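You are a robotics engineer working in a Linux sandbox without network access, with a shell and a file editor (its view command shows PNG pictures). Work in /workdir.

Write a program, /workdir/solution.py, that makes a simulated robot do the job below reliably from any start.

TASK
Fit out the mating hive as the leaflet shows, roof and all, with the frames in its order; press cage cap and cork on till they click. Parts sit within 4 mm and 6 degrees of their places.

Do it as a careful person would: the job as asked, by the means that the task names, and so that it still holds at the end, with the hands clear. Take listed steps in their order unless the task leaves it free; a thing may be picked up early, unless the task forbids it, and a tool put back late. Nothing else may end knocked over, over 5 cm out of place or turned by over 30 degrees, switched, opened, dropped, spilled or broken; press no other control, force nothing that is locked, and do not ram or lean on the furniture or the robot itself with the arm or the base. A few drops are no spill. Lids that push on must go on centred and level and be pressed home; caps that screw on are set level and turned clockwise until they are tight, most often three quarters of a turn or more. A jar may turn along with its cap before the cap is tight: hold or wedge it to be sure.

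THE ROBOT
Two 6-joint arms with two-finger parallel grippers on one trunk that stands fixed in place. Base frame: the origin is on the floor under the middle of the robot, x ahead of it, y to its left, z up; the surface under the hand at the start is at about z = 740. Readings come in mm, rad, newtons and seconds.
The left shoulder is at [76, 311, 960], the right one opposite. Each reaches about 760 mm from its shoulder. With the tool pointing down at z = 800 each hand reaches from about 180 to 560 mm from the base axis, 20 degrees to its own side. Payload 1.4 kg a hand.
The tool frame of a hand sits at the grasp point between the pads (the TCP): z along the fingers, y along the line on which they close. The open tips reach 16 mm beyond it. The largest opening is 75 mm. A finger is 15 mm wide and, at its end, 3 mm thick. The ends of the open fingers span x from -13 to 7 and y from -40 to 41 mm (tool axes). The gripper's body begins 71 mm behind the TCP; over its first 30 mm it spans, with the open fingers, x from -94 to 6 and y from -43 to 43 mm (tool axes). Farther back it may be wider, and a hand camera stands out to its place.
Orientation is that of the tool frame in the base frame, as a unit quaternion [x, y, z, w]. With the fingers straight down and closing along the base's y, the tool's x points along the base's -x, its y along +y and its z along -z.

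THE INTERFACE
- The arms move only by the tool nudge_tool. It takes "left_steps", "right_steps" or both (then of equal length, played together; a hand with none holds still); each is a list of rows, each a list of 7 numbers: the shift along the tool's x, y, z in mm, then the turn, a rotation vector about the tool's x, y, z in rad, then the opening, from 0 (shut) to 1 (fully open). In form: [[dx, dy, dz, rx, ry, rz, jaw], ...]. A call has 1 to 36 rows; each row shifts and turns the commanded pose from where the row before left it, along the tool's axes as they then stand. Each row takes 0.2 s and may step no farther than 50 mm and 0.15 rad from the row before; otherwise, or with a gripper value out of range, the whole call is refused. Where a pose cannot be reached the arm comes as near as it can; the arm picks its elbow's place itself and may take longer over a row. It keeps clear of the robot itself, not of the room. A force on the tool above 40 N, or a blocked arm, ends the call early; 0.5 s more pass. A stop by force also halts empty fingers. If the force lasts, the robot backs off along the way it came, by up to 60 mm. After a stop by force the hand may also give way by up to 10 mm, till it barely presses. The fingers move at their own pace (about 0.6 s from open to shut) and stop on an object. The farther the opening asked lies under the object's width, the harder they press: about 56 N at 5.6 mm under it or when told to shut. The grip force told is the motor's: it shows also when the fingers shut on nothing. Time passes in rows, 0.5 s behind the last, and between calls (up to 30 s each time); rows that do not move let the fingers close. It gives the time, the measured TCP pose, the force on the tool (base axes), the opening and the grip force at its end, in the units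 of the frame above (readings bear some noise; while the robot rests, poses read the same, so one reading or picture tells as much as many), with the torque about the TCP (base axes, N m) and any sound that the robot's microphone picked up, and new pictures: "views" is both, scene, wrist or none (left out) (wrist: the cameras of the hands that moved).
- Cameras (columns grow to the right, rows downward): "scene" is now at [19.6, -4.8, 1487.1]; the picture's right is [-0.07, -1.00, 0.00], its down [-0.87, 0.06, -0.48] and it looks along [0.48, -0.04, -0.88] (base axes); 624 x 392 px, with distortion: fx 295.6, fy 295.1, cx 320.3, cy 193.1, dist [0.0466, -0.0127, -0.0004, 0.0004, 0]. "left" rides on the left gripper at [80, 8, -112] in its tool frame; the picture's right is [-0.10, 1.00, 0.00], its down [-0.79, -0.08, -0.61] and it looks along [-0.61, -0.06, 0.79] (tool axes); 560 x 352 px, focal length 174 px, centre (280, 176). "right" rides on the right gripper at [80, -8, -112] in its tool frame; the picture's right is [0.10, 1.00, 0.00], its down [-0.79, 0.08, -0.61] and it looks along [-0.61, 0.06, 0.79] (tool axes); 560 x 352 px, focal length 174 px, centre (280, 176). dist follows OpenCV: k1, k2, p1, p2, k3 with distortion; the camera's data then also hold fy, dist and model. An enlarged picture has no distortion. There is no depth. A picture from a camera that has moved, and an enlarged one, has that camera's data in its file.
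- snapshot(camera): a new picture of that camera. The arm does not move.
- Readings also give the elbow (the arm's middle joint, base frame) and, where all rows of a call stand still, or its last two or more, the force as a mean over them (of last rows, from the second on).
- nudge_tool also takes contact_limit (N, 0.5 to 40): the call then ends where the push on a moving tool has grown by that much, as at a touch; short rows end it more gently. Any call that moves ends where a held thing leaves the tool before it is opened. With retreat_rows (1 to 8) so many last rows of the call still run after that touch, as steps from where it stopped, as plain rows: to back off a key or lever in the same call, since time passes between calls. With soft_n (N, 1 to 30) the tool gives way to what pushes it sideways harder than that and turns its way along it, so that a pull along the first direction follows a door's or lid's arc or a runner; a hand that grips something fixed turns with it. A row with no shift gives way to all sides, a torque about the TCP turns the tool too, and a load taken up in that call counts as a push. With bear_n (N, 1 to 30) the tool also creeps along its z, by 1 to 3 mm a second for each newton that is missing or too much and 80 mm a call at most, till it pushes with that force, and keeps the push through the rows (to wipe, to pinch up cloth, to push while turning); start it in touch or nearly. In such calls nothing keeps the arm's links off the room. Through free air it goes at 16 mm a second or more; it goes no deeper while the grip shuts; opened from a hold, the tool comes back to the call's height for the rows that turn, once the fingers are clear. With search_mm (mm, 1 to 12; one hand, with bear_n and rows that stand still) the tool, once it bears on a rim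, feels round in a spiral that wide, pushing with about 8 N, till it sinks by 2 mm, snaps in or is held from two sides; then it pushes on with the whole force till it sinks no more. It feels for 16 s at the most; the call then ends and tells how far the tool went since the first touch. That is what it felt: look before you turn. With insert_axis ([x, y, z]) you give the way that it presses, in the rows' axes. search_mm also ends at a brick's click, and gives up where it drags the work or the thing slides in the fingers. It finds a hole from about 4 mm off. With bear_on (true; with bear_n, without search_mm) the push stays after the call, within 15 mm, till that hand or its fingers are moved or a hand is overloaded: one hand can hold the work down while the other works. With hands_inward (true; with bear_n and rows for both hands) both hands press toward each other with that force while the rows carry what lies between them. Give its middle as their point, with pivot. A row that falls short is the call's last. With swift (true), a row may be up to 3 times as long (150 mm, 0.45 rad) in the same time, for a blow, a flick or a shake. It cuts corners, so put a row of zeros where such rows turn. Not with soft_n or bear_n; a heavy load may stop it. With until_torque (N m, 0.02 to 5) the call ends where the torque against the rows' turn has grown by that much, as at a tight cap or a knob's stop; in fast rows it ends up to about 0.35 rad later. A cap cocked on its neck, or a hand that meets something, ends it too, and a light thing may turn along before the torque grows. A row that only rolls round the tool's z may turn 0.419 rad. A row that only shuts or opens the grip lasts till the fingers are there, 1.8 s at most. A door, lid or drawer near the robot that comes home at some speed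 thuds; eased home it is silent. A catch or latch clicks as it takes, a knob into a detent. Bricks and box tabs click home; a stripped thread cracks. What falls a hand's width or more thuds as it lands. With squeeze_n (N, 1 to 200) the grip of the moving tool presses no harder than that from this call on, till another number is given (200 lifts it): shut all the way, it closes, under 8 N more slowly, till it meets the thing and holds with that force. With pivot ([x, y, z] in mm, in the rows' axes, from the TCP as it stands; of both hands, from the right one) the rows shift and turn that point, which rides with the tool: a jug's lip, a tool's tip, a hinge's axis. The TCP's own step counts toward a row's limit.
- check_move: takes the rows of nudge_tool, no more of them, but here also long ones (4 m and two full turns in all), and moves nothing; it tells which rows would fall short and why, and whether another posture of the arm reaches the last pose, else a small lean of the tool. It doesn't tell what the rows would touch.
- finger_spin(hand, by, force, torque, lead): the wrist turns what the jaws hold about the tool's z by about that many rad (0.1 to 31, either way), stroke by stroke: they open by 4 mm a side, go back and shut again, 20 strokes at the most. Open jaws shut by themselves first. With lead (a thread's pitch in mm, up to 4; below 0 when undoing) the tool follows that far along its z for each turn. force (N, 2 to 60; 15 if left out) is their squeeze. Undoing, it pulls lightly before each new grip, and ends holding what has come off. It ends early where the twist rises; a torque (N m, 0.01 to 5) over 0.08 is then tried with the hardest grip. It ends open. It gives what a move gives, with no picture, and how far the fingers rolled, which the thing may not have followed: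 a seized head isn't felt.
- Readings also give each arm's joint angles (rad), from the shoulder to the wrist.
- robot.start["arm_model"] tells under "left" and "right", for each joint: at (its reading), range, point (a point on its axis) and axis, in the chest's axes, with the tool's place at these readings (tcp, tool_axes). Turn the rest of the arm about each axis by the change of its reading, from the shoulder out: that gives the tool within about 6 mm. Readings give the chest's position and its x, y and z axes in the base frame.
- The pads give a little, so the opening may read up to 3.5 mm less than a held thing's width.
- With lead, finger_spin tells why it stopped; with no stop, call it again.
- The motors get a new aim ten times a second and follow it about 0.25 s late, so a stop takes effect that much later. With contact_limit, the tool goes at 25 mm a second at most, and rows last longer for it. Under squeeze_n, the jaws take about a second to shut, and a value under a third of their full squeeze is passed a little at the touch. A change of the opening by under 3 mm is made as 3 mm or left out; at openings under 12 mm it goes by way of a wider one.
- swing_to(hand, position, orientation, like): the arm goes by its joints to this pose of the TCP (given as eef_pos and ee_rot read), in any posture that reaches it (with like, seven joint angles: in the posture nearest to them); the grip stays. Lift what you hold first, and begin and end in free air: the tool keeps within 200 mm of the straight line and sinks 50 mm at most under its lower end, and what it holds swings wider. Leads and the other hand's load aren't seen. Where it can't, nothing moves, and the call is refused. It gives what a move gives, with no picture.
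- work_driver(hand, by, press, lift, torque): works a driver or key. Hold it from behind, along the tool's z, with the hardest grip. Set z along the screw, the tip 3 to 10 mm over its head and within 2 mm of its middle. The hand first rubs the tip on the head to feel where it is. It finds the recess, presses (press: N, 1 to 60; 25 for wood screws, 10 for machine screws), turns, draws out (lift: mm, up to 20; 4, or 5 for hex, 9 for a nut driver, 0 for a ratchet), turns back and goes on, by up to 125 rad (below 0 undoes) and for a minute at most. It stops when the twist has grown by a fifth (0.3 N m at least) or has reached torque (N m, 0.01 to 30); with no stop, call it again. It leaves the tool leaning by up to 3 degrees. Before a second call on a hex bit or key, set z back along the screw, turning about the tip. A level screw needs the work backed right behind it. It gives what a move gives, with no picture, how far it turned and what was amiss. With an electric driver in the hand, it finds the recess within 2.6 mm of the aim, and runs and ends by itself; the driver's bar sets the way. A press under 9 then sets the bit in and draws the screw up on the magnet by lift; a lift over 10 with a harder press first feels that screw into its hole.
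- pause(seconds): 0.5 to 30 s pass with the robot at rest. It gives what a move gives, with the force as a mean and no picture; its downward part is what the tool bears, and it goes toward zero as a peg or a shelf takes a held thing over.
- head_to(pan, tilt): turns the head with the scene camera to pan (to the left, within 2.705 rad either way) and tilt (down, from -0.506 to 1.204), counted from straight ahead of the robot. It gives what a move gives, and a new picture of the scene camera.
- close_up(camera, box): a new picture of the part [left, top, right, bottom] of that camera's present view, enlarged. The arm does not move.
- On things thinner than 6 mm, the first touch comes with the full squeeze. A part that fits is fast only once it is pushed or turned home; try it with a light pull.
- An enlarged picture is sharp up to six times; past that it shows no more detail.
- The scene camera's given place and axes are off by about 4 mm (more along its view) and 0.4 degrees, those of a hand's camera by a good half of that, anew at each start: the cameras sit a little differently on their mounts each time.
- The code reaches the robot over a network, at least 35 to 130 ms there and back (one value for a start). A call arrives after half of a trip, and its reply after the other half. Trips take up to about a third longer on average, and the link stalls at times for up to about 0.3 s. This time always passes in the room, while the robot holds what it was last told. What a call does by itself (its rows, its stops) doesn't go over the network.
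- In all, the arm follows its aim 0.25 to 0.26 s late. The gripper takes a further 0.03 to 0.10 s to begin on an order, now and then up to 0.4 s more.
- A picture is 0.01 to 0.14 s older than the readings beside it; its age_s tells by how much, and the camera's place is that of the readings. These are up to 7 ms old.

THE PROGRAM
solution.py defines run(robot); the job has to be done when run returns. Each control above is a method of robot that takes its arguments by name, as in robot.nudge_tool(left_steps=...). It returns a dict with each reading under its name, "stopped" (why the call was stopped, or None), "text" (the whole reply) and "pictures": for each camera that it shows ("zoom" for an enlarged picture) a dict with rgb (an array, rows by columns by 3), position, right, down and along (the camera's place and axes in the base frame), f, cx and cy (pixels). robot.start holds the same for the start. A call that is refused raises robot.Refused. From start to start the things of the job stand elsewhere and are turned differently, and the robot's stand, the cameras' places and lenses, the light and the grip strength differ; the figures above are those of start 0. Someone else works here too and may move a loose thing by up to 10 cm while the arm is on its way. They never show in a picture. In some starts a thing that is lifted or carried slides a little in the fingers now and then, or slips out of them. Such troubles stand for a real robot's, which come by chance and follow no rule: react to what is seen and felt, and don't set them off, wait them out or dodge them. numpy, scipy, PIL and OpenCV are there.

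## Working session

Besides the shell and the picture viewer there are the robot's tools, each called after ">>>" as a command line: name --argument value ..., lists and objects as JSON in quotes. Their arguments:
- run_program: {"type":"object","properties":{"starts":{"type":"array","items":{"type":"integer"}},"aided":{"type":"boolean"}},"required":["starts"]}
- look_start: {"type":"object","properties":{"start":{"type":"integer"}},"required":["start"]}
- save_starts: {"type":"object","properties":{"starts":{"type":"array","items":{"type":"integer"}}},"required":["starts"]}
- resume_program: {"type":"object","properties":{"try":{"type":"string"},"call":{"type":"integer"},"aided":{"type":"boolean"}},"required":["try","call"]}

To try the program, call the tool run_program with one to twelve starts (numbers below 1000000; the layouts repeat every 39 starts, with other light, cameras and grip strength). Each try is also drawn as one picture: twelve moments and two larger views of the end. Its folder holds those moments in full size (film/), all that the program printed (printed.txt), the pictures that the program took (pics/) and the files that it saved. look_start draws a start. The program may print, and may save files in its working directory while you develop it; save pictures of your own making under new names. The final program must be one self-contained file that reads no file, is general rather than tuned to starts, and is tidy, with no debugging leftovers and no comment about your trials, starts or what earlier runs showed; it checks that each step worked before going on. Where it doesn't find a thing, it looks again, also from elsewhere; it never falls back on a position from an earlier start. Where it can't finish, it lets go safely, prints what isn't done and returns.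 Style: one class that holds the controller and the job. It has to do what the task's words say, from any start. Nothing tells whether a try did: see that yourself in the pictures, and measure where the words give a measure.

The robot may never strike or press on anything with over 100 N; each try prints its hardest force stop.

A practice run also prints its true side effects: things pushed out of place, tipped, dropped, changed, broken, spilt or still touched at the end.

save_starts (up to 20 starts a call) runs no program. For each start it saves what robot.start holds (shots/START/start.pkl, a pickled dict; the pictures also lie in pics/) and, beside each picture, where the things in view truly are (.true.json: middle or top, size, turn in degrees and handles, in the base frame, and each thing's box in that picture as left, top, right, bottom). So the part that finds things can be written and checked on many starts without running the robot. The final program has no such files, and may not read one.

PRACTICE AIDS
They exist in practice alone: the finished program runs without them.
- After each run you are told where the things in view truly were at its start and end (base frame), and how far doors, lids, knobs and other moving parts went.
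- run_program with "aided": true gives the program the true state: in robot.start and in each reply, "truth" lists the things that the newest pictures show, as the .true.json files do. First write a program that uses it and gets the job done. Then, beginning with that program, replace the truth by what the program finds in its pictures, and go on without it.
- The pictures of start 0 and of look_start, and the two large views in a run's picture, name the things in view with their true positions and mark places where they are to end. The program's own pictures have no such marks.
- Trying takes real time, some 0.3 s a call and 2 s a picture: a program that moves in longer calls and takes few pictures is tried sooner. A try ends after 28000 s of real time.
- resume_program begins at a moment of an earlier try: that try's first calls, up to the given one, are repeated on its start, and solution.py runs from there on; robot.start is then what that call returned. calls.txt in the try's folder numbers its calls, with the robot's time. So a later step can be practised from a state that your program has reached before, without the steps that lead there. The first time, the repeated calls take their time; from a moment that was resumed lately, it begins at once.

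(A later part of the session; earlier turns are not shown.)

```bash
cd /workdir; wc -l src/*.py; cat src/62_slide.py src/77_slide.py
```

```text
    97 src/10_geometry.py
    91 src/20_arm.py
   194 src/30_shapes.py
    63 src/35_steps.py
   261 src/40_fit.py
   324 src/50_find.py
   339 src/60_plan.py
   348 src/62_slide.py
   149 src/68_control.py
   189 src/70_robot.py
   170 src/72_look.py
   120 src/73_survey.py
   179 src/75_handle.py
    42 src/77_slide.py
   296 src/78_job.py
    70 src/79_run.py
  2932 total
# ---------------------------------------------------------------- sliding things over the table

RUBS = {"box": 6.0, "rack": 3.5, "roof": 2.5}  # the force (N) that it takes
BEARINGS = {"roof": 18, "crown board": 12}  # the force (N) with which the fingers bear on a thing to draw it along
PUSHER = np.concatenate([np.linspace(tip, root, 12) for tip, root in (  # balls that stand for the shut fingers
    ((3, 0, 13, 3), (-1, 0, -21, 9)), ((-3, 0, 13, 3), (-20, 0, -21, 12)), ((-9, 0, 7, 4), (-39, 0, -21, 9)))])
STRIDE, STRIDES_A_STAGE, STAGES = 2.5, 8, 6
FINGER_ERRORS = pose([(0, 0, 0), (2, 2, -3), (-2, -2, 1)])
SHOVABLE = ("guard", "landing board", "roof", "crown board")


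def wrench_at(points, forces):
    return np.concatenate(np.broadcast_arrays(forces, np.cross(points, forces)), -1)


def drag_loads(kind, poses, points):
    """The wrench (base axes) that a hand must give at each of some points to slide a thing through poses."""
    feet = carry(poses, SHAPES[kind].hull)
    rubs = RUBS[kind] * unit(np.gradient(feet, axis=0)) * [1, 1, 0]
    twisting = np.cross(feet - points[:, None], rubs).mean(1) * Z
    return wrench_at(points, rubs.mean(1)) + np.c_[0 * twisting, twisting]


def choose_stroke(kind, route, obstacles):
    """The hold that takes a thing farthest along a route; None if there is none."""
    grasps = grasps_of(kind)
    for count in np.unique(np.ceil(len(route) * np.array([0.1, 0.2, 0.3, 0.4, 0.5, 0.65, 0.8, 1])).astype(int).clip(2))[::-1]:
        way = route[:count]
        hold = best_hold(grasps, way, obstacles, rough_costs(grasps, [way[::-1]])[0])
        if hold:
            return hold
    return None


def touch(form, at, tools):
    """Where the shut fingers come nearest to a thing: the gap, the point, and the direction in which they would press."""
    each, balls = np.arange(len(tools)), carry(tools, PUSHER[:, :3])
    local = np.float32((balls - at[..., None, :3, 3]) @ at[..., :3, :3])[:, :, None]
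    toward = local.clip(*np.float32([form.middles - form.halves, form.middles + form.halves])) - local
    toward = toward.reshape(len(tools), len(PUSHER) * len(form.pieces), 3)
    apart = np.sqrt(np.einsum("nkj,nkj->nk", toward, toward)) - np.repeat(PUSHER[:, 3], len(form.pieces))
    nearest = apart.argmin(1)
    toward = (at[..., :3, :3] @ toward[each, nearest, :, None])[..., 0]
    return apart[each, nearest], balls[each, nearest // len(form.pieces)] + toward, unit(toward)


def shoved(thing, tools, directions):
    """The poses of a thing at each stage of level strokes against its side; NaN once the fingers ride over or under it."""
    form, at, poses = thing.shape, np.tile(thing.at, (len(tools), 1, 1)), []
    gyration, tools = 0.55 * np.linalg.norm(form.half[:2] if thing.at[2, 2] > 0.9 else form.half), tools.copy()
    for _ in range(STAGES * STRIDES_A_STAGE):
        tools[:, :3, 3] += STRIDE * directions
        some = np.flatnonzero(np.isfinite(at[:, 0, 3]))
        gap, point, normal = touch(form, at[some], tools[some])
        some, gap, point, normal = (column[gap < 0] for column in (some, gap, point, normal))
        middle = carry(at[some], form.middle)
        lever = np.cross(Z, point - middle) / gyration
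        sticking = directions[some] - lever * ((lever * directions[some]).sum(1) / (1 + (lever ** 2).sum(1)))[:, None]
        facing, wanted = (np.arctan2(v[:, 1], v[:, 0]) for v in (normal, sticking))
        angle = facing + wrap(wanted - facing).clip(-0.4, 0.4)
        force = np.c_[np.cos(angle), np.sin(angle), 0 * angle]
        twist = 0.7 * (lever * force).sum(1)
        amount = -gap / ((force + lever * twist[:, None]) * normal).sum(1).clip(0.2)
        at[some] = pose(middle + amount[:, None] * force, np.outer(amount * twist / gyration, Z)) @ pose(-middle) @ at[some]
        at[some[(normal[:, 2] < -0.55) | (normal[:, 2] > 0.25)]] = np.nan
        poses.append(at.copy())
    return np.array(poses[STRIDES_A_STAGE - 1::STRIDES_A_STAGE])


def lowered(thing, tools):
    """Tool poses moved down till the shut fingers meet a thing."""
    for _ in range(8):
        tools = pose(np.outer(touch(thing.shape, thing.at, tools)[0].clip(max=20), -Z)) @ tools
    return tools


def drawn(thing, tools, directions):
    """The poses of a thing at each stage of strokes that bear on it; NaN where the fingers would slip or tip it."""
    gap, point, normal = touch(thing.shape, thing.at, lowered(thing, pose(5 * Z) @ tools))
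    corners = corners_of(thing)
    feet = corners[corners[:, 2] < TABLE + 4, None, :2] + list(product((-6, 6), repeat=2))
    footing = ConvexHull(feet.reshape(-1, 2)).equations
    force = 0.6 * directions - Z
    holds = (gap < 1) & ((unit(force) * normal).sum(1) > 0.85) & (normal[:, 2] < -0.6)
    for foot in (point, point + (point[:, 2:] - TABLE) * force):
        holds &= (foot[:, :2] @ footing[:, :2].T + footing[:, 2]).max(1) < 0
    lengths = STRIDE * STRIDES_A_STAGE * np.arange(1, STAGES + 1)
    return pose(np.multiply.outer(lengths, np.where(holds[:, None], directions, np.nan))) @ thing.at


def random_strokes(thing, bearing, dice):
    """Level strokes of the shut fingers on a thing or against it: tool poses, shifts, kinds, what each does, and its cost."""
    corners, count = corners_of(thing), 20000
    tips = dice.uniform(corners.min(0) + [-20, -20, 4], corners.max(0) + [20, 20, 8], (count, 3))
    azimuths, tilts, rolls = dice.uniform((0, 0, -1.8), (2 * np.pi, 1, 1.8), (count, 3)).T
    tools = pose(tips, np.outer(azimuths, Z)) @ spin(Y, np.pi - 75 * DEG * tilts ** 0.6) @ spin(Z, rolls) @ pose(-14.5 * Z)
    tools = tools[np.abs(gaps(carry_balls(tools, PUSHER), [thing]).min(1) - 9) < 3]
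    tools = lowered(thing, tools) if bearing else tools
    balls = carry_balls(pose(6 * Z * bearing) @ tools[:, None] @ BACKING, hand_balls("left", 0))
    clear = np.minimum(gaps(balls, [thing], 6.0).min((1, 2)) - 1, over_table(balls[:, 0]) - 6 * bearing)
    tools = np.repeat(tools[clear > 2][:4000 // len(thing.shape.pieces)], 2, axis=0)
    turns = dice.uniform(-1, 1, len(tools)) * (np.pi if bearing else 1.3)
    directions = unit((spin(Z, turns)[:, :3, :3] @ touch(thing.shape, thing.at, tools)[2][..., None])[..., 0] * [1, 1, 0])
    directions = carry(spin(Z, turns), X) if bearing else directions
    outcomes = np.array([(drawn if bearing else shoved)(thing, tools @ error, directions) for error in FINGER_ERRORS])
    stages, some = np.nonzero(np.abs(np.diff(outcomes[0], axis=0, prepend=[0 * tools + thing.at])).max((-1, -2)) > 0.05)
    ends, lengths = outcomes[:, stages, some], STRIDE * STRIDES_A_STAGE * (stages + 1)
    spreads = np.linalg.norm(np.ptp(carry(ends, thing.shape.hull), axis=0), axis=-1).max(-1)
    columns = (tools[some], lengths[:, None] * directions[some], np.full(len(some), bearing), ends[0] @ inverse(thing.at),
               3 + 3 * bearing + lengths / 60 + spreads / 6)
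    return [column[spreads < 40] for column in columns]


@cache
def strokes_of(kind, up):
    """Strokes for a thing that rests with one of its directions pointing up."""
    thing, dice = body(kind, resting(kind, unit(np.array(up)))), np.random.default_rng(0)
    thing.shape = shape([part for part in thing.shape.pieces if part.paint != PAINT["black"]])
    batches = [random_strokes(thing, bearing, dice) for bearing in [True] * 6 + [False] * 12 * (kind in SHOVABLE)]
    columns = [np.concatenate(column) for column in zip(*batches)]
    tools, shifts, bearing, changes, costs = (column[np.argsort(columns[-1])] for column in columns)
    return Record(kind=kind, rest=thing.at, tools=tools, shifts=shifts, bearing=bearing, changes=changes, costs=costs, alike=1)


def strokes_from(strokes, place, hand):
    """The numbers of the strokes that a hand reaches on a thing at a place, and what each costs there."""
    wrists = strokes.tools[:, :3, 3] - strokes.tools[:, :3, :3] @ WRIST_TO_TCP
    some = np.flatnonzero(np.linalg.norm(wrists - carry(inverse(place), shoulder(hand)), axis=1) < 605)
    some = some[::len(some) // 25000 + 1]
    some = some[solve(hand, place @ strokes.tools[some])[1] > 0.04]
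    rooms = np.min([solve(hand, place @ pose(k * strokes.shifts[some]) @ strokes.tools[some])[1] for k in (0, 1)], axis=0)
    return some[rooms > 0.04], (strokes.costs[some] + 10 * (0.25 - rooms).clip(0))[rooms > 0.04]


def clear_stroke(strokes, place, hand, numbers, obstacles):
    """The first of some strokes on a thing at a place that keeps clear of all else; None if none does."""
    shares = np.linspace(0, 1, 6)
    ways = place @ pose(shares[:, None] * strokes.shifts[numbers, None]) @ strokes.tools[numbers, None]
    tools = np.concatenate([ways, ways[:, :1] @ BACKING[2:], ways[:, -1:] @ BACKING[2:]], 1)
    postures, rooms = solve(hand, tools)
    balls = np.concatenate([carry_balls(tools, hand_balls(hand, 0)), arm_balls(hand, postures)[..., 4:, :]], -2)
    margins = np.min([gaps(balls, obstacles, 8.0).min(-1), off_robot(balls) - 10, over_table(balls[..., 2 * len(FINGER):, :]),
                      150 * rooms], (0, 2))
    for number, way in zip(numbers[margins > 5], ways[margins > 5]):
        poses = place @ between(pose(), strokes.changes[number], shares) @ strokes.rest
        overlaps = (1 - gaps(carry_balls(poses, filling(strokes.kind)), obstacles, 1.0)).sum(1)
        if overlaps.max() < overlaps[0] + 2:
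            return Record(hand=hand, bearing=strokes.bearing[number], way=way, poses=poses, options=strokes,
                          tool=strokes.tools[number], place=place @ strokes.changes[number])
    return None


def choose_shoves(thing, priors, obstacles, ground):
    """Chains of strokes that each bring a thing to another place, the most promising first.

    priors tells what each grasp would cost each hand from then on.
    """
    strokes, grasps = strokes_of(thing.kind, tuple(thing.at[2, :3].round(2))), grasps_of(thing.kind)
    useful = [np.flatnonzero(row)[::row.sum() // 110 + 1] for row in np.isfinite(priors)]

    def cells_of(places):
        return np.round(places[..., :2, 3] / 25) @ [1e4, 100] + np.round(heading(places) / (24 * DEG)) % 15

    def hopes(places):
        lacks = [50 * (0.25 - solve(hand, places[:, None] @ strokes.rest @ grasps.tools[some])[1]).clip(0) + row[some]
                 for hand, some, row in zip(HANDS, useful, priors)]
        return np.concatenate(lacks, 1).min(1) + ((off_table(places[:, None, :3, 3], ground) + 110).clip(0) / 15) ** 2

    place = pose(middle_of(thing) * [1, 1, 0], heading(thing.at @ inverse(strokes.rest)) * Z)
    queue, seen, chain, spent, trials = [], {cells_of(place)}, [], 0, 0
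    while True:
        for hand in HANDS:
            numbers, costs = strokes_from(strokes, place, hand)
            numbers, costs = numbers[costs.argsort()], np.sort(costs)
            places = place @ strokes.changes[numbers]
            cells, firsts, which = np.unique(cells_of(places), return_index=True, return_inverse=True)
            for k, hope in enumerate(hopes(places[firsts])):
                some = np.flatnonzero(which == k)
                some, cost = some[::len(some) // 25 + 1], spent + costs[some].mean()
                heappush(queue, (cost + hope, cells[k], id(chain), hand, cost, chain, place, numbers[some]))
        stroke = None
        while not stroke:
            if not queue or trials > 1500:
                return
            _, cell, _, hand, spent, chain, place, numbers = heappop(queue)
            if cell not in seen:
                stroke, trials = clear_stroke(strokes, place, hand, numbers, obstacles), trials + 1
        seen.add(cell)
        chain, place, trials = [*chain, stroke], stroke.place, trials + 12
        yield chain


def lanes_of(thing, actions):
    """Bodies that stand for the room which some strokes on a thing and some moves of it take up."""
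    lanes = []
    for action in actions:
        if hasattr(action, "poses"):
            lanes += [body(thing.kind, at) for at in action.poses[1::2]] + [body("hand", at) for at in action.way[::-5]]
        else:
            lanes += [body("hand", way[k] @ action.tool) for way in (action.leave, action.join) for k in (0, -1)]
    return lanes


# ---------------------------------------------------------------- where the box and the rack should stand

CLEARING = {"roof": 40, "crown board": 25, "guard": 12, "landing board": 8, "cage": 7, "feeder": 6, "float": 5, "cap": 4, "cork": 4}
RACK_LEEWAY = 30  # how far from its place the rack may be left
HANDOVERS = {"roof": np.inf, "crown board": np.inf, "guard": 60}  # the cost of passing a thing to the other hand


def turned_about(thing):
    """Ways of a thing as it lies, were it turned all round at a handy place."""
    level = pose(middle_of(thing) * [-1, -1, 0]) @ thing.at
    return pose((400, 300, 0), np.outer(np.arange(12) * 30 * DEG, Z))[:, None] @ np.array([level, level])


def getting_costs(thing):
    """What it would cost each hand to get each grasp of a thing, be it by way of a stop."""
    grasps = grasps_of(thing.kind)
    farther = np.linalg.norm([middle_of(thing) - shoulder(hand) for hand in HANDS], axis=1)
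    handover = np.where(farther > farther.min() + 40, HANDOVERS.get(thing.kind, 14), 0)
    pickable = np.isfinite(rough_costs(grasps, turned_about(body(thing.kind, rests_of(thing.kind)[0])))).any((0, 1))
    costs = np.minimum(rough_costs(grasps, [pose(upward(0, 30)) @ thing.at])[0],
                       np.where(pickable, handover[:, None] + 8 + grasps.costs, np.inf))
    return np.repeat(costs.reshape(2, -1, grasps.alike).min(2), grasps.alike, axis=1)


def need(kind, way, priors, fitted):
    """A way in the box's axes, some grasps that suit it, and what each costs each hand wherever the box stands."""
    grasps, some = grasps_of(kind), np.flatnonzero(np.isfinite(priors).any(0))
    margins = gaps(carry_balls(way[0] @ grasps.tools[some], hand_balls("left", grasps.widths[some] + 9)), fitted).min(1)
    chosen = np.random.default_rng(0).permutation(np.flatnonzero(margins > 1))[:200]
    some = some[chosen]
    return Record(way=way, priors=priors[:, some] + crowding(margins[chosen]), fitted=fitted,
                  grasps=Record(tools=grasps.tools[some], widths=grasps.widths[some], costs=grasps.costs[some]))


def needs_of(things):
    """The needs of the parts that are still to be fitted or are apt to work loose."""
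    needs, fitted = [], {"box": body("box", pose())}
    for part in STEPS:
        thing, base = things.get(part.name), fitted[part.base].at
        if thing and (not thing.base or part in STEPS[:2]):
            needs.append(need(part.kind, base @ part.way, getting_costs(thing), list(fitted.values())))
        if part.name == "guard":
            anywhere = np.zeros((2, len(grasps_of(part.kind).tools)))
            needs.append(need(part.kind, way_home(part), anywhere, list(fitted.values())))
        fitted[part.name] = body(part.kind, base @ part.seat)
    return needs


def floor_gaps(kind, poses, thing):
    """How far a thing stands from the floor that another one would cover in some poses."""
    form, balls = SHAPES[kind], carry_balls(thing.at, filling(thing.kind))
    balls = balls[balls[:, 2] < TABLE + 150]
    outside = np.abs(carry(inverse(poses), balls[:, :3])[..., :2] - form.middle[:2]) - form.half[:2]
    return (np.linalg.norm(outside.clip(0), axis=-1) + outside.max(-1).clip(max=0) - balls[:, 3]).min(-1, initial=np.inf)


def smoothed(route):
    """A route with its corners rounded off."""
    fine = np.concatenate([route[:1]] + [between(a, b, np.array([0.5, 1])) for a, b in zip(route, route[1:])])
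    return np.array([fine[0], *[between(a, b, 0.5) for a, b in zip(fine, fine[2:])], fine[-1]])


def off_place(kind, poses, place):
    """How far the corners of a thing in some poses lie, at most, from where they would be in another."""
    return np.linalg.norm(carry(poses, SHAPES[kind].hull) - carry(place, SHAPES[kind].hull), axis=-1).max(-1)


def slides_of(first, things, ground, staying):
    """Poses on a grid to which the box or the rack might be slid, what it costs to get to each, and the routes.

    Most other things can be cleared away at a price, unless they are staying.
    """
    others = [thing for thing in things if thing is not first and not thing.base]
    sweepers = [first] + [thing for thing in things if thing.kind == "landing board" and thing.base == first.name]
    prices = np.array([1000 if among(thing, staying) else (CLEARING | {"box": 30}).get(thing.kind, 1000) for thing in others])
    offsets = np.stack(np.meshgrid(np.arange(-10, 6), np.arange(-9, 10), np.arange(30), indexing="ij"), -1)
    numbers = np.arange(offsets[..., 0].size).reshape(offsets.shape[:3])
    offsets, start = offsets.reshape(-1, 3), numbers[10, 9, 0]
    poses = pose(first.at[:3, 3] + offsets * [20, 20, 0], np.outer(heading(first.at) + 12 * DEG * offsets[:, 2], Z))
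    apart = np.min([[floor_gaps(own.kind, poses @ inverse(first.at) @ own.at, thing) for thing in others]
                    for own in sweepers], axis=0)
    blocked, feet = apart < np.minimum(apart[:, [start]] - 1, 7), carry(poses, first.shape.hull)
    too_near = (off_table(feet, ground) > -10) | (feet[..., 0].min(1) < 225)
    links = []
    for shift in product((-1, 0, 1), repeat=3):
        ends = np.roll(numbers, shift, (0, 1, 2)).ravel()
        lengths = 0.01 + 0.3 * np.linalg.norm(shift) + prices @ (blocked[:, ends] & ~blocked) + 1000 * too_near[ends]
        links.append(np.c_[lengths, numbers.ravel(), ends][np.abs(offsets[ends] - offsets)[:, :2].max(1) < 2])
    lengths, *pairs = np.concatenate(links).T
    totals, before = dijkstra(csr_matrix((lengths, np.array(pairs, int))), indices=start, return_predecessors=True)

    def route_to(node):
        route = [node]
        while route[0] != start:
            route.insert(0, before[route[0]])
        return Record(route=poses[route], blockers=[thing for thing, hit in zip(others, blocked[:, route].any(1)) if hit])

    return Record(poses=poses, totals=totals + 4 * (totals > 0), even=offsets.sum(1) % 2 == 0, route_to=route_to,
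                  others=others, prices=prices)


def routes_near(thing, home, slides):
    """Routes for the box or the rack, with the things in their way; first those that end handily near a place."""
    off, turns = off_place(thing.kind, slides.poses, home), np.abs(heading(slides.poses @ inverse(home)))
    totals = slides.totals + off / 8 + (thing.kind == "rack") * 100 * (turns + (off > RACK_LEEWAY))
    while totals.min() < 200:
        node = totals.argmin()
        yield slides.route_to(node)
        totals[off_place(thing.kind, slides.poses, slides.poses[node]) < (25 if thing.kind == "rack" else 65)] = np.inf


def choose_stand(things, ground, staying, poor, kept_clear=()):
    """A route for the box to where its parts can be fitted best, and the things in its way.

    Some things can't give way, and some stands have proved poor.
    """
    slides = slides_of(things["box"], things.values(), ground, staying)
    poses, others = slides.poses, slides.others
    intruding = np.any([floor_gaps("box", poses, lane) < 5 for lane in kept_clear], axis=0)
    totals = slides.totals + 2000 * intruding * (slides.totals > 0) + 500 * intruding
    totals += sum(60 * (off_place("box", poses, stand) < 70) for stand in poor)
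    if not all(things[part.name].base for part in STEPS[:2]):
        totals += slides.prices.clip(max=60) @ np.array([floor_gaps("apron", poses, thing) < 0 for thing in others])
    nodes, needs = np.flatnonzero(slides.even & (totals < totals[slides.even].min() + 100)), needs_of(things)
    hopeless = 15 if kept_clear else 150

    def rough(want, nodes):
        costs = rough_costs(want.grasps, poses[nodes, None] @ want.way) + want.priors
        return costs.min((1, 2), initial=np.inf).clip(max=hopeless)

    for want in needs:
        totals[nodes] += rough(want, nodes)
        nodes = nodes[totals[nodes] < totals[nodes].min() + 40]
    lasting, best, least = [thing for thing in others if CLEARING.get(thing.kind, 1000) > 20], None, np.inf
    for node in sorted(nodes, key=totals.__getitem__)[:80]:
        for want in needs:
            if totals[node] < least and want.way[0, 2, 3] < 60 and want.way[0, 1, 3] < -60:
                hive = [body(thing.kind, poses[node] @ thing.at) for thing in want.fitted]
                hold = best_hold(want.grasps, poses[node] @ want.way, lasting + hive, want.priors)
                totals[node] += min(hold.cost if hold else np.inf, hopeless) - rough(want, [node])[0]
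        if totals[node] < least:
            best, least = node, totals[node]
    return slides.route_to(best)



    # ------------------------------------------------------------ sliding

    def drag(self, thing, route):
        """Pinches a thing and slides it along as much of a route as one hold allows."""
        stroke = choose_stroke(thing.kind, route, self.obstacles(thing) + self.riders(thing)[1:])
        if not stroke:
            raise RuntimeError(f"no hand can slide the {thing.name}")
        arm = self.pinch(thing, stroke)
        grip = inverse(tool_of(arm)) @ thing.at
        try:
            self.glide(arm, stroke.join[1:] @ inverse(grip), 8,
                       lambda tools: drag_loads(thing.kind, tools @ grip, carry(tools, 10 * Z)))
        finally:
            at = tool_of(arm) @ grip
            self.shift(thing, pose((*at[:2, 3], TABLE), heading(at) * Z))
        self.let_go(arm, stroke.openings[1])
        self.sight(arm, thing)

    def shove(self, thing, stroke):
        """Moves a thing with a stroke of the shut fingers."""
        arm, self.at_hand = self.arms[stroke.hand], (stroke.options, stroke.tool)
        way, change = inverse(thing.at) @ stroke.way, inverse(stroke.poses[0]) @ stroke.poses[-1]
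        above = pose(8 * Z * stroke.bearing)
        self.travel(arm, above @ stroke.way[0] @ BACKING[-1], 0)
        self.sight(arm, thing)
        way = thing.at @ way
        self.glide(arm, [above @ way[0] @ BACKING[1]], 8)
        self.settle(arm, above @ way[0] @ BACKING[1], 12 * Z, miss_weights(Z, 1, 15), 2, 3)
        self.glide(arm, [above @ way[0], way[0]], 5, no_loads)
        direction, bearing = unit((way[-1] - way[0])[:3, 3]), stroke.bearing * BEARINGS.get(thing.kind, 5)
        self.press(arm, -bearing * Z, False)
        force = RUBS.get(thing.kind, 0.3) * direction + bearing * (0.5 * direction - Z)
        self.glide(arm, way[1:], 6, lambda tools: wrench_at(carry(tools, 12 * Z), force))
        start, thing.at = thing.at, thing.at @ change
        self.relax(arm)
        self.glide(arm, above @ pose(-5 * direction * (not stroke.bearing)) @ tool_of(arm) @ BACKING[[0, 1, 3]])
        result = self.look(arm, with_head=True, unsure=thing, guesses=between(start, thing.at, [0.75, 0.5, 0]))
        if support(result, thing) < WELL_BORNE + 0.15:
            self.refind(thing, result.views, 70)
        if mismatch(thing.kind, thing.at, start) < mismatch(thing.kind, thing.at, start @ change):
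            shun(*self.at_hand)
```

```bash
cd /workdir; cat src/10_geometry.py src/20_arm.py src/30_shapes.py src/35_steps.py
```

```text
"""Fits out a mating hive with two arms.

Every part is known by its shape. The cameras find the shapes, a planner picks grasps and paths
that keep clear of them, and each step is checked in pictures before the next one begins.
Lengths are in mm, angles in rad, poses are 4x4 matrices (often stacked).
"""
from contextlib import contextmanager
from functools import cache, partial
from heapq import heappop, heappush
from itertools import islice, permutations, product
from types import SimpleNamespace as Record

import cv2
import numpy as np
from scipy.linalg import expm
from scipy.sparse import csr_matrix
from scipy.sparse.csgraph import dijkstra
from scipy.spatial import ConvexHull
from scipy.spatial.transform import Rotation

X, Y, Z = np.eye(3)
DEG = np.pi / 180
TABLE = 740.0


# ---------------------------------------------------------------- poses

def pose(place=(0, 0, 0), turn=(0, 0, 0)):
    """Pose from a position and a rotation vector."""
    place, turn = np.broadcast_arrays(np.asarray(place, float), np.asarray(turn, float))
    out = np.zeros(place.shape[:-1] + (4, 4))
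    out[..., :3, :3] = Rotation.from_rotvec(turn.reshape(-1, 3).copy()).as_matrix().reshape(place.shape + (3,))
    out[..., :3, 3] = place
    out[..., 3, 3] = 1
    return out


def spin(axis, angle):
    return pose(turn=np.multiply.outer(angle, axis))


def frame_of(place, y_axis, z_axis):
    """Pose from its position and two of its axes."""
    z_axis = unit(z_axis)
    x_axis = unit(np.cross(y_axis, z_axis))
    out = pose(place)
    out[:3, :3] = np.c_[x_axis, np.cross(z_axis, x_axis), z_axis]
    return out


def unit(vector):
    return vector / (np.linalg.norm(vector, axis=-1, keepdims=True) + 1e-12)


def inverse(at):
    return np.linalg.inv(at)


def carry(at, points):
    """Points given in a frame, as seen from outside it."""
    return np.asarray(points) @ np.swapaxes(at[..., :3, :3], -1, -2) + (
        at[..., None, :3, 3] if np.ndim(points) > 1 else at[..., :3, 3])


def turn_of(at):
    return Rotation.from_matrix(at[..., :3, :3]).as_rotvec()


def heading(at):
    return np.arctan2(at[..., 1, 0], at[..., 0, 0])


def wrap(angle):
    return (angle + np.pi) % (2 * np.pi) - np.pi


def between(start, end, share):
    """Poses part of the way from one pose to another."""
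    share = np.asarray(share)[..., None]
    out = start @ pose(turn=share * turn_of(inverse(start) @ end))
    out[..., :3, 3] = start[:3, 3] + share * (end[:3, 3] - start[:3, 3])
    return out


def freedoms(at, spreads):
    """Twists (base axes, as columns) for shifts along and turns about a frame's axes, each of its spread."""
    axes = at[:3, :3]
    twists = np.block([[axes, np.cross(at[:3, 3], axes.T).T], [np.zeros((3, 3)), axes]]) * spreads
    return twists[:, np.asarray(spreads) > 0]


def motion(twist):
    rate = np.zeros((4, 4))
    rate[:3, :3], rate[:3, 3] = np.cross(twist[3:], np.eye(3)).T, twist[:3]
    return expm(rate)


# ---------------------------------------------------------------- the arms

SIDE = {"left": 1, "right": -1}
OTHER = {"left": "right", "right": "left"}
UPPER_ARM, FOREARM, WRIST_LINK, ELBOW_CRANK = 264.0, 252.25, 74.0, 0.24
WRIST_TO_TCP = np.array([44, 0, 166.3])
JOINT_LOW = np.array([-2.5, -1.536, 0.035, -1.536, -1.536, -2.059])
JOINT_HIGH = np.array([2.5, 2.059, 3.054, 1.536, 1.536, 2.059])
FULL_OPENING = 75.0


def shoulder(hand):
    return np.array([60, 300 * SIDE[hand], 960.0])


def arm_points(hand, q):
    """Shoulder, elbow and the two wrist joints for joint angles (yaw, shoulder, elbow, pitch, lean, roll)."""
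    upper = np.pi / 2 - q[..., 1]
    slopes = np.stack([0 * upper, upper, upper + ELBOW_CRANK - q[..., 2], upper - q[..., 2] - q[..., 3]], -1)
    lengths = np.array([20, UPPER_ARM, FOREARM, WRIST_LINK])
    out, up = np.cumsum(lengths * np.cos(slopes), -1), np.cumsum(lengths * np.sin(slopes), -1)
    return shoulder(hand) + np.stack([out * np.cos(q[..., :1]), out * np.sin(q[..., :1]), up], -1)


def forward(hand, q):
    """Tool pose for joint angles."""
    at = (spin(Z, q[..., 0]) @ spin(Y, q[..., 1] + q[..., 2] + q[..., 3] - np.pi) @ spin(X, q[..., 4])
          @ spin(Y, np.pi) @ spin(Z, q[..., 5]))
    at[..., :3, 3] = arm_points(hand, q)[..., 3, :] + at[..., :3, :3] @ WRIST_TO_TCP
    return at


def solve(hand, at):
    """Joint angles for a tool pose, and the room (rad) they leave to the nearest limit; below 0 if out of reach."""
    axes = at[..., :3, :3]
    wrist = at[..., :3, 3] - axes @ WRIST_TO_TCP - shoulder(hand)
    yaw = np.arctan2(wrist[..., 1], wrist[..., 0])
    cos, sin = np.cos(yaw)[..., None], np.sin(yaw)[..., None]
    ahead, aside = cos * axes[..., 0, :] + sin * axes[..., 1, :], cos * axes[..., 1, :] - sin * axes[..., 0, :]
    slope = np.arctan2(axes[..., 2, 2], ahead[..., 2])
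    out = np.hypot(wrist[..., 0], wrist[..., 1]) - 20 - WRIST_LINK * np.cos(slope)
    up = wrist[..., 2] - WRIST_LINK * np.sin(slope)
    stretch = (out ** 2 + up ** 2 - UPPER_ARM ** 2 - FOREARM ** 2) / (2 * UPPER_ARM * FOREARM)
    bend = np.arccos(stretch.clip(-1, 1))
    upper = np.arctan2(up, out) + np.arctan2(FOREARM * np.sin(bend), UPPER_ARM + FOREARM * np.cos(bend))
    q = np.stack([yaw, np.pi / 2 - upper, bend + ELBOW_CRANK, wrap(upper - bend - ELBOW_CRANK - slope),
                  np.arcsin(aside[..., 2].clip(-1, 1)), np.arctan2(aside[..., 0], aside[..., 1])], -1)
    return q, np.minimum(np.minimum(q - JOINT_LOW, JOINT_HIGH - q).min(-1), 1.2 * (1 - stretch))


def joint_twists(hand, q):
    """The twist (base axes, as columns) that each joint gives the tool."""
    at, (base, elbow, pitch, wrist) = forward(hand, q), arm_points(hand, q)
    aside = np.array([-np.sin(q[0]), np.cos(q[0]), 0])
    axes = np.array([Z, aside, aside, aside, np.cross(aside, unit(pitch - wrist)), at[:3, 2]])
    return np.c_[np.cross([shoulder(hand), base, elbow, pitch, wrist, wrist], axes), axes].T


FINGER = [(x, z, radius) for z, radius, xs in (
    (14.5, 1.5, (4.5, 0, -4.5)), (7, 2, (4, -4, -13)), (-1, 2.7, (3.5, -5, -14, -22)), (-10, 4.2, (2, -9, -20, -30)),
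    (-21, 6.8, (0, -13, -26, -39)), (-33, 9.5, (-3, -20, -37, -54)), (-48, 12, (-5, -24, -44, -64, -84))) for x in xs]
HAND = np.array([(x, side * radius, z, radius) for x, z, radius in FINGER for side in (1, -1)]
                + [(x, y, -69, 14) for x in (-6, -31, -57, -82) for y in (-30, 0, 30)]
                + [(-44, 0, z, 32) for z in (-100, -135, -166)] + [(x, 0, -117, 9) for x in (0, 20, 40, 60)]
                + [(-82, 0, -92, 16), (81, 8, -116, 18)], float)
PARTING = np.outer(np.r_[[0.5, -0.5] * len(FINGER), np.zeros(len(HAND) - 2 * len(FINGER))], [0, 1, 0, 0])


def hand_balls(hand, opening):
    """Balls (x, y, z, radius; tool axes) that fill the fingers, the gripper's body and its camera."""
    return (HAND + np.multiply.outer(opening, PARTING)) * [1, SIDE[hand], 1, 1]


def arm_balls(hand, q):
    """Balls (base frame) that fill the links from the shoulder to the wrist, and the motor that stands out there."""
    points = arm_points(hand, q)
    aside = np.stack([-np.sin(q[..., 0]), np.cos(q[..., 0]), 0 * q[..., 0]], -1)
    motor = points[..., 3, :] + 68 * np.cross(aside, unit(points[..., 2, :] - points[..., 3, :]))
    points = np.concatenate([points, motor[..., None, :]], -2)
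    along = [(0, 0.3, 42), (0, 0.55, 42), (0, 0.8, 42), (0, 1, 48), (1, 0.2, 45), (1, 0.4, 42), (1, 0.6, 40),
             (1, 0.8, 38), (1, 1, 42), (2, 0.6, 38), (3, 0.5, 36), (3, 1, 38)]
    link, share, radius = (np.array(column) for column in zip(*along))
    middle = points[..., link, :] + share[:, None] * (points[..., link + 1, :] - points[..., link, :])
    return np.concatenate([middle, np.broadcast_to(radius[:, None], middle.shape[:-1] + (1,))], -1)


def carry_balls(at, balls):
    middle = carry(at, balls[..., :3])
    return np.concatenate([middle, np.broadcast_to(balls[..., 3:], middle.shape[:-1] + (1,))], -1)


# ---------------------------------------------------------------- shapes of the things
# A shape is a list of convex pieces. Its origin lies in the middle of its foot.

# Lightness and two hues of a face that looks up, counted from the table's; then how much each varies.
COLOURS = {
    "table": (0, 0, 0, 0.22, 0.035, 0.04), "yellow": (0.45, -0.18, 0.13, 0.33, 0.05, 0.09),
    "wood": (0.45, -0.09, -0.05, 0.22, 0.035, 0.045), "ply": (0.46, -0.14, -0.1, 0.22, 0.035, 0.04),
    "oak": (0.22, -0.03, 0.01, 0.25, 0.04, 0.05), "dark": (-0.45, 0.01, -0.1, 0.3, 0.07, 0.08),
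    "comb": (-0.5, 0, 0.15, 0.4, 0.1, 0.12), "green": (0, -0.8, -0.25, 0.4, 0.2, 0.07),
    "white": (0.7, -0.28, -0.29, 0.33, 0.04, 0.05), "red": (-0.1, 0.63, -0.01, 0.22, 0.22, 0.11),
    "cork": (0.43, -0.08, -0.04, 0.17, 0.035, 0.045), "steel": (0.33, -0.21, -0.22, 0.42, 0.09, 0.11),
    "zinc": (0.32, -0.32, -0.33, 0.25, 0.04, 0.05), "paper": (0.7, -0.26, -0.26, 0.3, 0.04, 0.05),
    "lemon": (0.5, -0.16, 0.35, 0.16, 0.05, 0.12), "orange": (0.17, 0.42, 0.29, 0.16, 0.13, 0.13),
    "brown": (-0.38, 0.03, -0.05, 0.22, 0.05, 0.06), "black": (-1.0, -0.05, -0.1, 0.55, 0.15, 0.15)}
SIDE_SHADE = np.array([-0.45, 0.07, 0.09])
PAINT = {name: number for number, name in enumerate(COLOURS)}


def piece(corners, colour):
    corners = np.array(corners, float)
    equations = ConvexHull(corners).equations
    planes = equations[np.unique(equations.round(4) + 0.0, axis=0, return_index=True)[1]]
    touches = np.abs(corners @ planes[:, :3].T + planes[:, 3]) < 0.01
    edges = [(corners[i], corners[j], *planes[touches[i] & touches[j], :3][:2])
             for i in range(len(corners)) for j in range(i) if (touches[i] & touches[j]).sum() > 1]
    low, high = corners.min(0), corners.max(0)
    return Record(corners=corners, planes=planes, edges=np.array(edges), paint=PAINT[colour],
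                  middle=(low + high) / 2, half=(high - low) / 2, round=len(corners) > 16)


def block(xs, ys, zs, colour):
    return [piece(list(product(*[(-v, v) if np.isscalar(v) else v for v in (xs, ys)], zs)), colour)]


def pair(xs, ys, zs, colour, axis):
    """A block and its mirror image across an axis."""
    first = block(xs, ys, zs, colour)
    return first + [piece(first[0].corners * (1 - 2 * axis), colour)]


def drum(rings, colour):
    angles = np.arange(20) * 18 * DEG
    return [piece([(r * np.cos(a), r * np.sin(a), z) for z, r in rings for a in angles], colour)]


def sheet(xs, ys, zs, hole_xs, hole_ys, colour):
    """A board with a square hole."""
    return (block((xs[0], hole_xs[0]), ys, zs, colour) + block((hole_xs[1], xs[1]), ys, zs, colour)
            + block(hole_xs, (ys[0], hole_ys[0]), zs, colour) + block(hole_xs, (hole_ys[1], ys[1]), zs, colour))


def comb_frame(label):
    return (block(9.5, 73, (84, 94), "wood") + block(9.5, 53, (0, 8), "wood") + block(7, 53, (8, 84), "comb")
            + pair(9.5, (53, 59), (0, 84), "wood", Y) + block(9, 34.5, (94, 94.1), label))


def shape(pieces):
    corners = np.concatenate([p.corners for p in pieces])
    low, high = corners.min(0), corners.max(0)
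    return Record(pieces=pieces, edges=np.concatenate([p.edges for p in pieces]),
                  hull=corners[ConvexHull(corners).vertices], middle=(low + high) / 2, half=(high - low) / 2,
                  middles=np.array([p.middle for p in pieces]), halves=np.array([p.half for p in pieces]),
                  round=np.array([p.round for p in pieces]))


TEETH = [(x - 5.5, x + 5.5) for x in -97.7 + 35.1 * np.arange(5)] + [(101, 104.6)]
CAGE_SLOT, CORK_HOLE, PLY = (-27.5, -38.4), (75.0, 38.6), 6.0

SHAPES = {name: shape(pieces) for name, pieces in {
    "box": (block(119, 80, (16, 28), "yellow") + block(46, 80, (0, 6), "oak")
            + pair((46, 119), 80, (0, 16), "yellow", X) + pair((104.6, 119), 80, (28, 135), "yellow", X)
            + pair(104.6, (74.5, 80), (121, 135), "yellow", Y) + block(104.6, (65.5, 80), (28, 121), "yellow")
            + block(104.6, (-80, -65.5), (39, 121), "yellow") + pair((30, 104.6), (-80, -65.5), (28, 39), "yellow", X)
            + pair((34, 48), (-89, -86.5), (19, 62.5), "oak", X) + pair((41.4, 48), (-86.5, -80), (19, 62.5), "oak", X)
            + [tooth for xs in TEETH for tooth in pair(xs, (65.8, 74.5), (121, 129), "steel", Y)]),
    "guard": (block(40, (-4, 0), (0, 56), "steel") + block(6, (-26, -4), (38, 56), "steel")
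              + [piece([(x + 4.2 * np.cos(a), y, 8 + 4.2 * np.sin(a)) for a in np.arange(0.5, 8) * np.pi / 4
                        for y in (-4.1, 0.1)], "black") for x in range(-24, 25, 12)]),
    "landing board": block(45, 39.5, (0, 9), "wood") + block(7, (-37, -23), (9, 26), "wood"),
    "foundation frame": comb_frame("lemon"),
    "brood frame": comb_frame("brown"),
    "honey frame": comb_frame("orange"),
    "feeder": (pair((19.5, 23), 58, (0, 94), "green", X) + pair(19.5, (54.5, 58), (0, 94), "green", Y)
               + pair(23, (58, 73), (84, 94), "green", Y) + block(19.5, 54.5, (0, 3), "green")),
    "float": block(17, 52, (0, 7.5), "oak") + drum([(7.5, 5.7), (84, 5.7)], "wood"),
    "crown board": (pair(119, (72.5, 80), (PLY, 30), "wood", Y) + pair((111.5, 119), 72.5, (PLY, 30), "wood", X)
                    + block(111.5, 5.5, (PLY, 28), "wood")
                    + sheet((-119, 119), (-80, 0), (0, PLY), CAGE_SLOT[0] + np.array([-6.5, 6.5]),
                            CAGE_SLOT[1] + np.array([-17.8, 17.8]), "ply")
                    + sheet((-119, 119), (0, 80), (0, PLY), CORK_HOLE[0] + np.array([-12.5, 12.5]),
                            CORK_HOLE[1] + np.array([-12.5, 12.5]), "ply")),
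    "cage": block(6, 17, (0, 56), "white") + block(9, 20, (56, 65), "white") + drum([(65, 5.7), (73, 5.7)], "white"),
    "cap": drum([(0, 9.5), (12, 9.5)], "red"),
    "cork": drum([(0, 12), (8, 12)], "cork") + drum([(8, 17.9), (22, 17.9), (24, 16.6)], "cork"),
    "roof": (block(129, 90, (0, 42), "yellow") + block(129.5, 90.5, (42, 45), "zinc")
             + block(59, 8.5, (45, 66), "wood")),
    "rack": (block(125, 74, (0, 6), "dark") + pair(125, (63, 74), (84, 94), "dark", Y)
             + pair((115, 125), (63, 74), (6, 84), "dark", X) + pair((115, 125), (-74, -63), (6, 84), "dark", X)),
    "parts block": (block(50, 45, (0, 24), "dark") + block(41, (19, 25), (24, 24.1), "black")
                    + block(18.5, (-26.5, -13), (24, 24.1), "black")),
    "leaflet": [piece([(x, *corner) for x in (-210, 210) for corner in ((0, 0), (0, 297), (239, 121))], "paper")],
    "apron": block(60, (-200, -80), (0, 100), "table"),
    "hand": (block((-95, 15), 48, (-110, -50), "dark") + block((-40, 10), 30, (-50, 16), "dark")
             + block((0, 105), 28, (-140, -95), "dark") + block((-90, 0), 45, (-280, -110), "dark")),
    "berth": block(205, 165, (0, 100), "table"),
    "heap": block(90, 90, (-300, 0), "dark"),
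    "robot": (block((-200, 196), 416, (872, 888), "dark") + pair((-20, 140), (220, 380), (888, 1000), "dark", Y)
              + block((-80, 70), 70, (888, 1600), "dark") + block((-200, 160), 440, (820, 888), "dark")),
}.items()}
FRAMES = ("foundation frame", "honey frame", "brood frame")
SHAPES |= {kind + " top": shape([part for part in SHAPES[kind].pieces if part.middle[2] > 84]) for kind in FRAMES}

SYMMETRY = {"box": 1, "guard": 1, "landing board": 1, "crown board": 1, "leaflet": 1, "parts block": 1, "cap": 24, "cork": 24}


def likenesses(kind):
    """The turns about its own upright axis that leave a thing as it was."""
    count = SYMMETRY.get(kind, 2)
    return spin(Z, np.arange(count) * 2 * np.pi / count)


def nearest(kind, at, other):
    """Of the poses in which a thing looks the same, the one that is turned most like another pose."""
    alike = at @ likenesses(kind)
    return alike[np.linalg.norm(turn_of(alike @ inverse(other)), axis=1).argmin()]


def full_turn(kind, at):
    """The least turn about the upright that leaves a thing in a pose as it was."""
    return 2 * np.pi / (len(likenesses(kind)) if abs(at[2, 2]) > 0.99 else 1)


def resting(kind, up):
    """A thing on the table with one of its own directions pointing up."""
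    at = pose(turn=unit(np.cross(up, Z) + 1e-6 * X) * np.arccos(np.clip(up[2], -1, 1)))
    at[:3, 3] = -carry(at, SHAPES[kind].middle) * [1, 1, 0]
    at[2, 3] = TABLE - carry(at, SHAPES[kind].hull)[:, 2].min()
    return at


def unlike(kind, ups, angle):
    """A thing on the table in those of some attitudes that differ from each other by an angle or more."""
    kept = []
    for up in ups:
        if all((carry(likenesses(kind), up) @ other).max() < np.cos(angle) for other in kept):
            kept.append(up)
    return [resting(kind, up) for up in kept]


@cache
def rests_of(kind):
    """The ways in which a thing lies firmly on the table; it usually stands, and is set down, in the first."""
    form, lean = SHAPES[kind], {"guard": 60, "leaflet": -26.8}.get(kind, 0) * DEG
    masses = form.halves.prod(1)
    rocking = carry(spin(Z, np.arange(8) * 45 * DEG) @ spin(X, 13 * DEG), Z)

    def height(ups):
        return ((masses @ form.middles / masses.sum() - form.hull) @ ups.T).max(0)

    ups = sorted(-ConvexHull(form.hull).equations[:, :3], key=height)
    firm = [up for up in ups if height(rocking @ resting(kind, up)[:3, :3]).min() > height(up)]
    return unlike(kind, [carry(spin(X, -lean), Z), *firm], 15 * DEG)


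def leanings(kind):
    """Attitudes all round, for a thing that lies propped on others."""
    return unlike(kind, unit(np.random.default_rng(0).normal(size=(600, 3))), 22 * DEG)


def lies_firmly(thing):
    ups = carry(likenesses(thing.kind), thing.at[2, :3])
    return max((ups @ rest[2, :3]).max() for rest in rests_of(thing.kind)) > np.cos(1.5 * DEG)


def body(kind, at, name=None):
    return Record(kind=kind, name=name or kind, shape=SHAPES[kind], at=at, base=None)


def among(thing, others):
    return any(thing is other for other in others)


def is_small(thing):
    return np.linalg.norm(thing.shape.half) < 75


def middle_of(thing):
    return carry(thing.at, thing.shape.middle)


def corners_of(thing):
    return carry(thing.at, thing.shape.hull)


# ---------------------------------------------------------------- the leaflet's steps

def step(name, base, place, way, gates, push=4, kind=None, sag=0, lag=5.5, play=4.5, guide=None):
    """A part and its seat on a base.

    way lists offsets from the seat, from where the part is let go outward. At a gate, given by its number
    on the way, a point of the part is about to enter something: the base, or first a guide. An offset may also
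    hold a turn (degrees) about that point. push (N) brings the part home. A part that stays behind its aim by
    more than lag has caught on something. It may seem to sit beside its seat by play, which is small for
    the parts that nothing holds in place.
    """
    rows, point = np.array([np.r_[row, np.zeros(6 - len(row))] for row in way]), gates[min(gates)]
    mouth = rows[min(gates), :3]
    return Record(name=name, kind=kind or name, base=base, seat=pose(place, sag * DEG * X), gates=gates, push=push,
                  way=pose(place + rows[:, :3] + point, rows[:, 3:] * DEG) @ pose(-point), lag=lag, play=play,
                  guide=guide, outward=np.sign(mouth) * (np.abs(mouth) == np.abs(mouth).max()), depth=np.abs(mouth).max())


def upward(*heights):
    return np.outer(heights, Z)


def frame_step(name, x, **options):
    return step(name, "box", (x, 0, 37), upward(0, 18, 103, 116), {1: 84 * Z, 2: 0 * Z}, **options)


CLICKING_PUSH = 25
STEPS = [
    # Their slots are tight, so these two go in by one corner, which finds the slot's walls before they are squared.
    step("landing board", "box", (0, -80.5, 6.4),
         [(0, 0, 0), (0.5, -30, 0.7), (2.5, -37, 1.5, 0, 0, 4), (-2.5, -37.5, 5.5, -12, 0, 4), (-2.5, -37.5, -3, -12, 0, 4),
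          (-2.5, -48, -3, -12, 0, 4), (-2.5, -58, 0, -6, 0, 2), (0, -60, 24)], {5: 39.5 * Y + 9 * Z}, 5, sag=1.2, play=2.6),
    # The fingers that pick the guard up leave it leaning in the mouth of its guides; its handle takes it home.
    step("guard", "box", (0, -81, 26),
         [(0, 1.7, 27, 14, 0, 0), (0.5, 1.7, 30.5, 14, 0, 0), (3, 1.7, 35, 14, 9, 0), (-3.5, 1.7, 35.5, 14, 9, 0),
          (-3.5, 1.7, 48, 14, 9, 0), (-5, -10, 55, 14, 6, 0), (-5, -28, 63, 14, 3, 0)], {4: 0 * Z}, 10, lag=7.5),
    frame_step("foundation frame", -80.2),
    frame_step("brood frame", -45.8),
    frame_step("second brood frame", -9.3, kind="brood frame"),
    frame_step("honey frame", 25.1),
    frame_step("feeder", 75, play=3),
    step("float", "feeder", (0, 0, 3.5), upward(9, 98, 112), {1: 0 * Z}, 0),
    step("crown board", "box", (0, 0, 135), upward(0, 6, 25), {1: 0 * Z}, 0, play=2.4),
    step("cage", "crown board", (*CAGE_SLOT, PLY - 56), upward(8, 63, 96), {1: 0 * Z}),
    step("cork", "crown board", (*CORK_HOLE, PLY - 8), upward(0, 15, 48), {1: 0 * Z}, CLICKING_PUSH, lag=6.3),
    step("cap", "cage", (0, 0, 65), upward(0, 15, 40), {1: 0 * Z}, CLICKING_PUSH, lag=6.3),
    step("roof", "box", (0, 0, 127), upward(0, 15, 45, 60), {1: 0 * Z, 2: 0 * Z}, guide="crown board")]
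SEATS = {part.name: part.seat for part in STEPS}
RECHECKS = {"float": STEPS[2:7], "cap": STEPS[8:9], "roof": STEPS[:2]}  # what is looked over again after a step


def way_home(part):
    """The way of a part that has already passed its last gate."""
    return np.array([part.seat, *part.way[1:min(part.gates) + 1]])


def off_seat(kind, at, seat):
    """How a part lies off its seat, in the seat's axes: the shift of its middle, and its turn."""
    turns, middle = turn_of(inverse(seat @ likenesses(kind)) @ at), SHAPES[kind].middle
    best = np.linalg.norm(turns, axis=1).argmin()
    return carry(inverse(seat) @ at, middle) - middle, turns[best] * [1, 1, len(turns) < 3]
```

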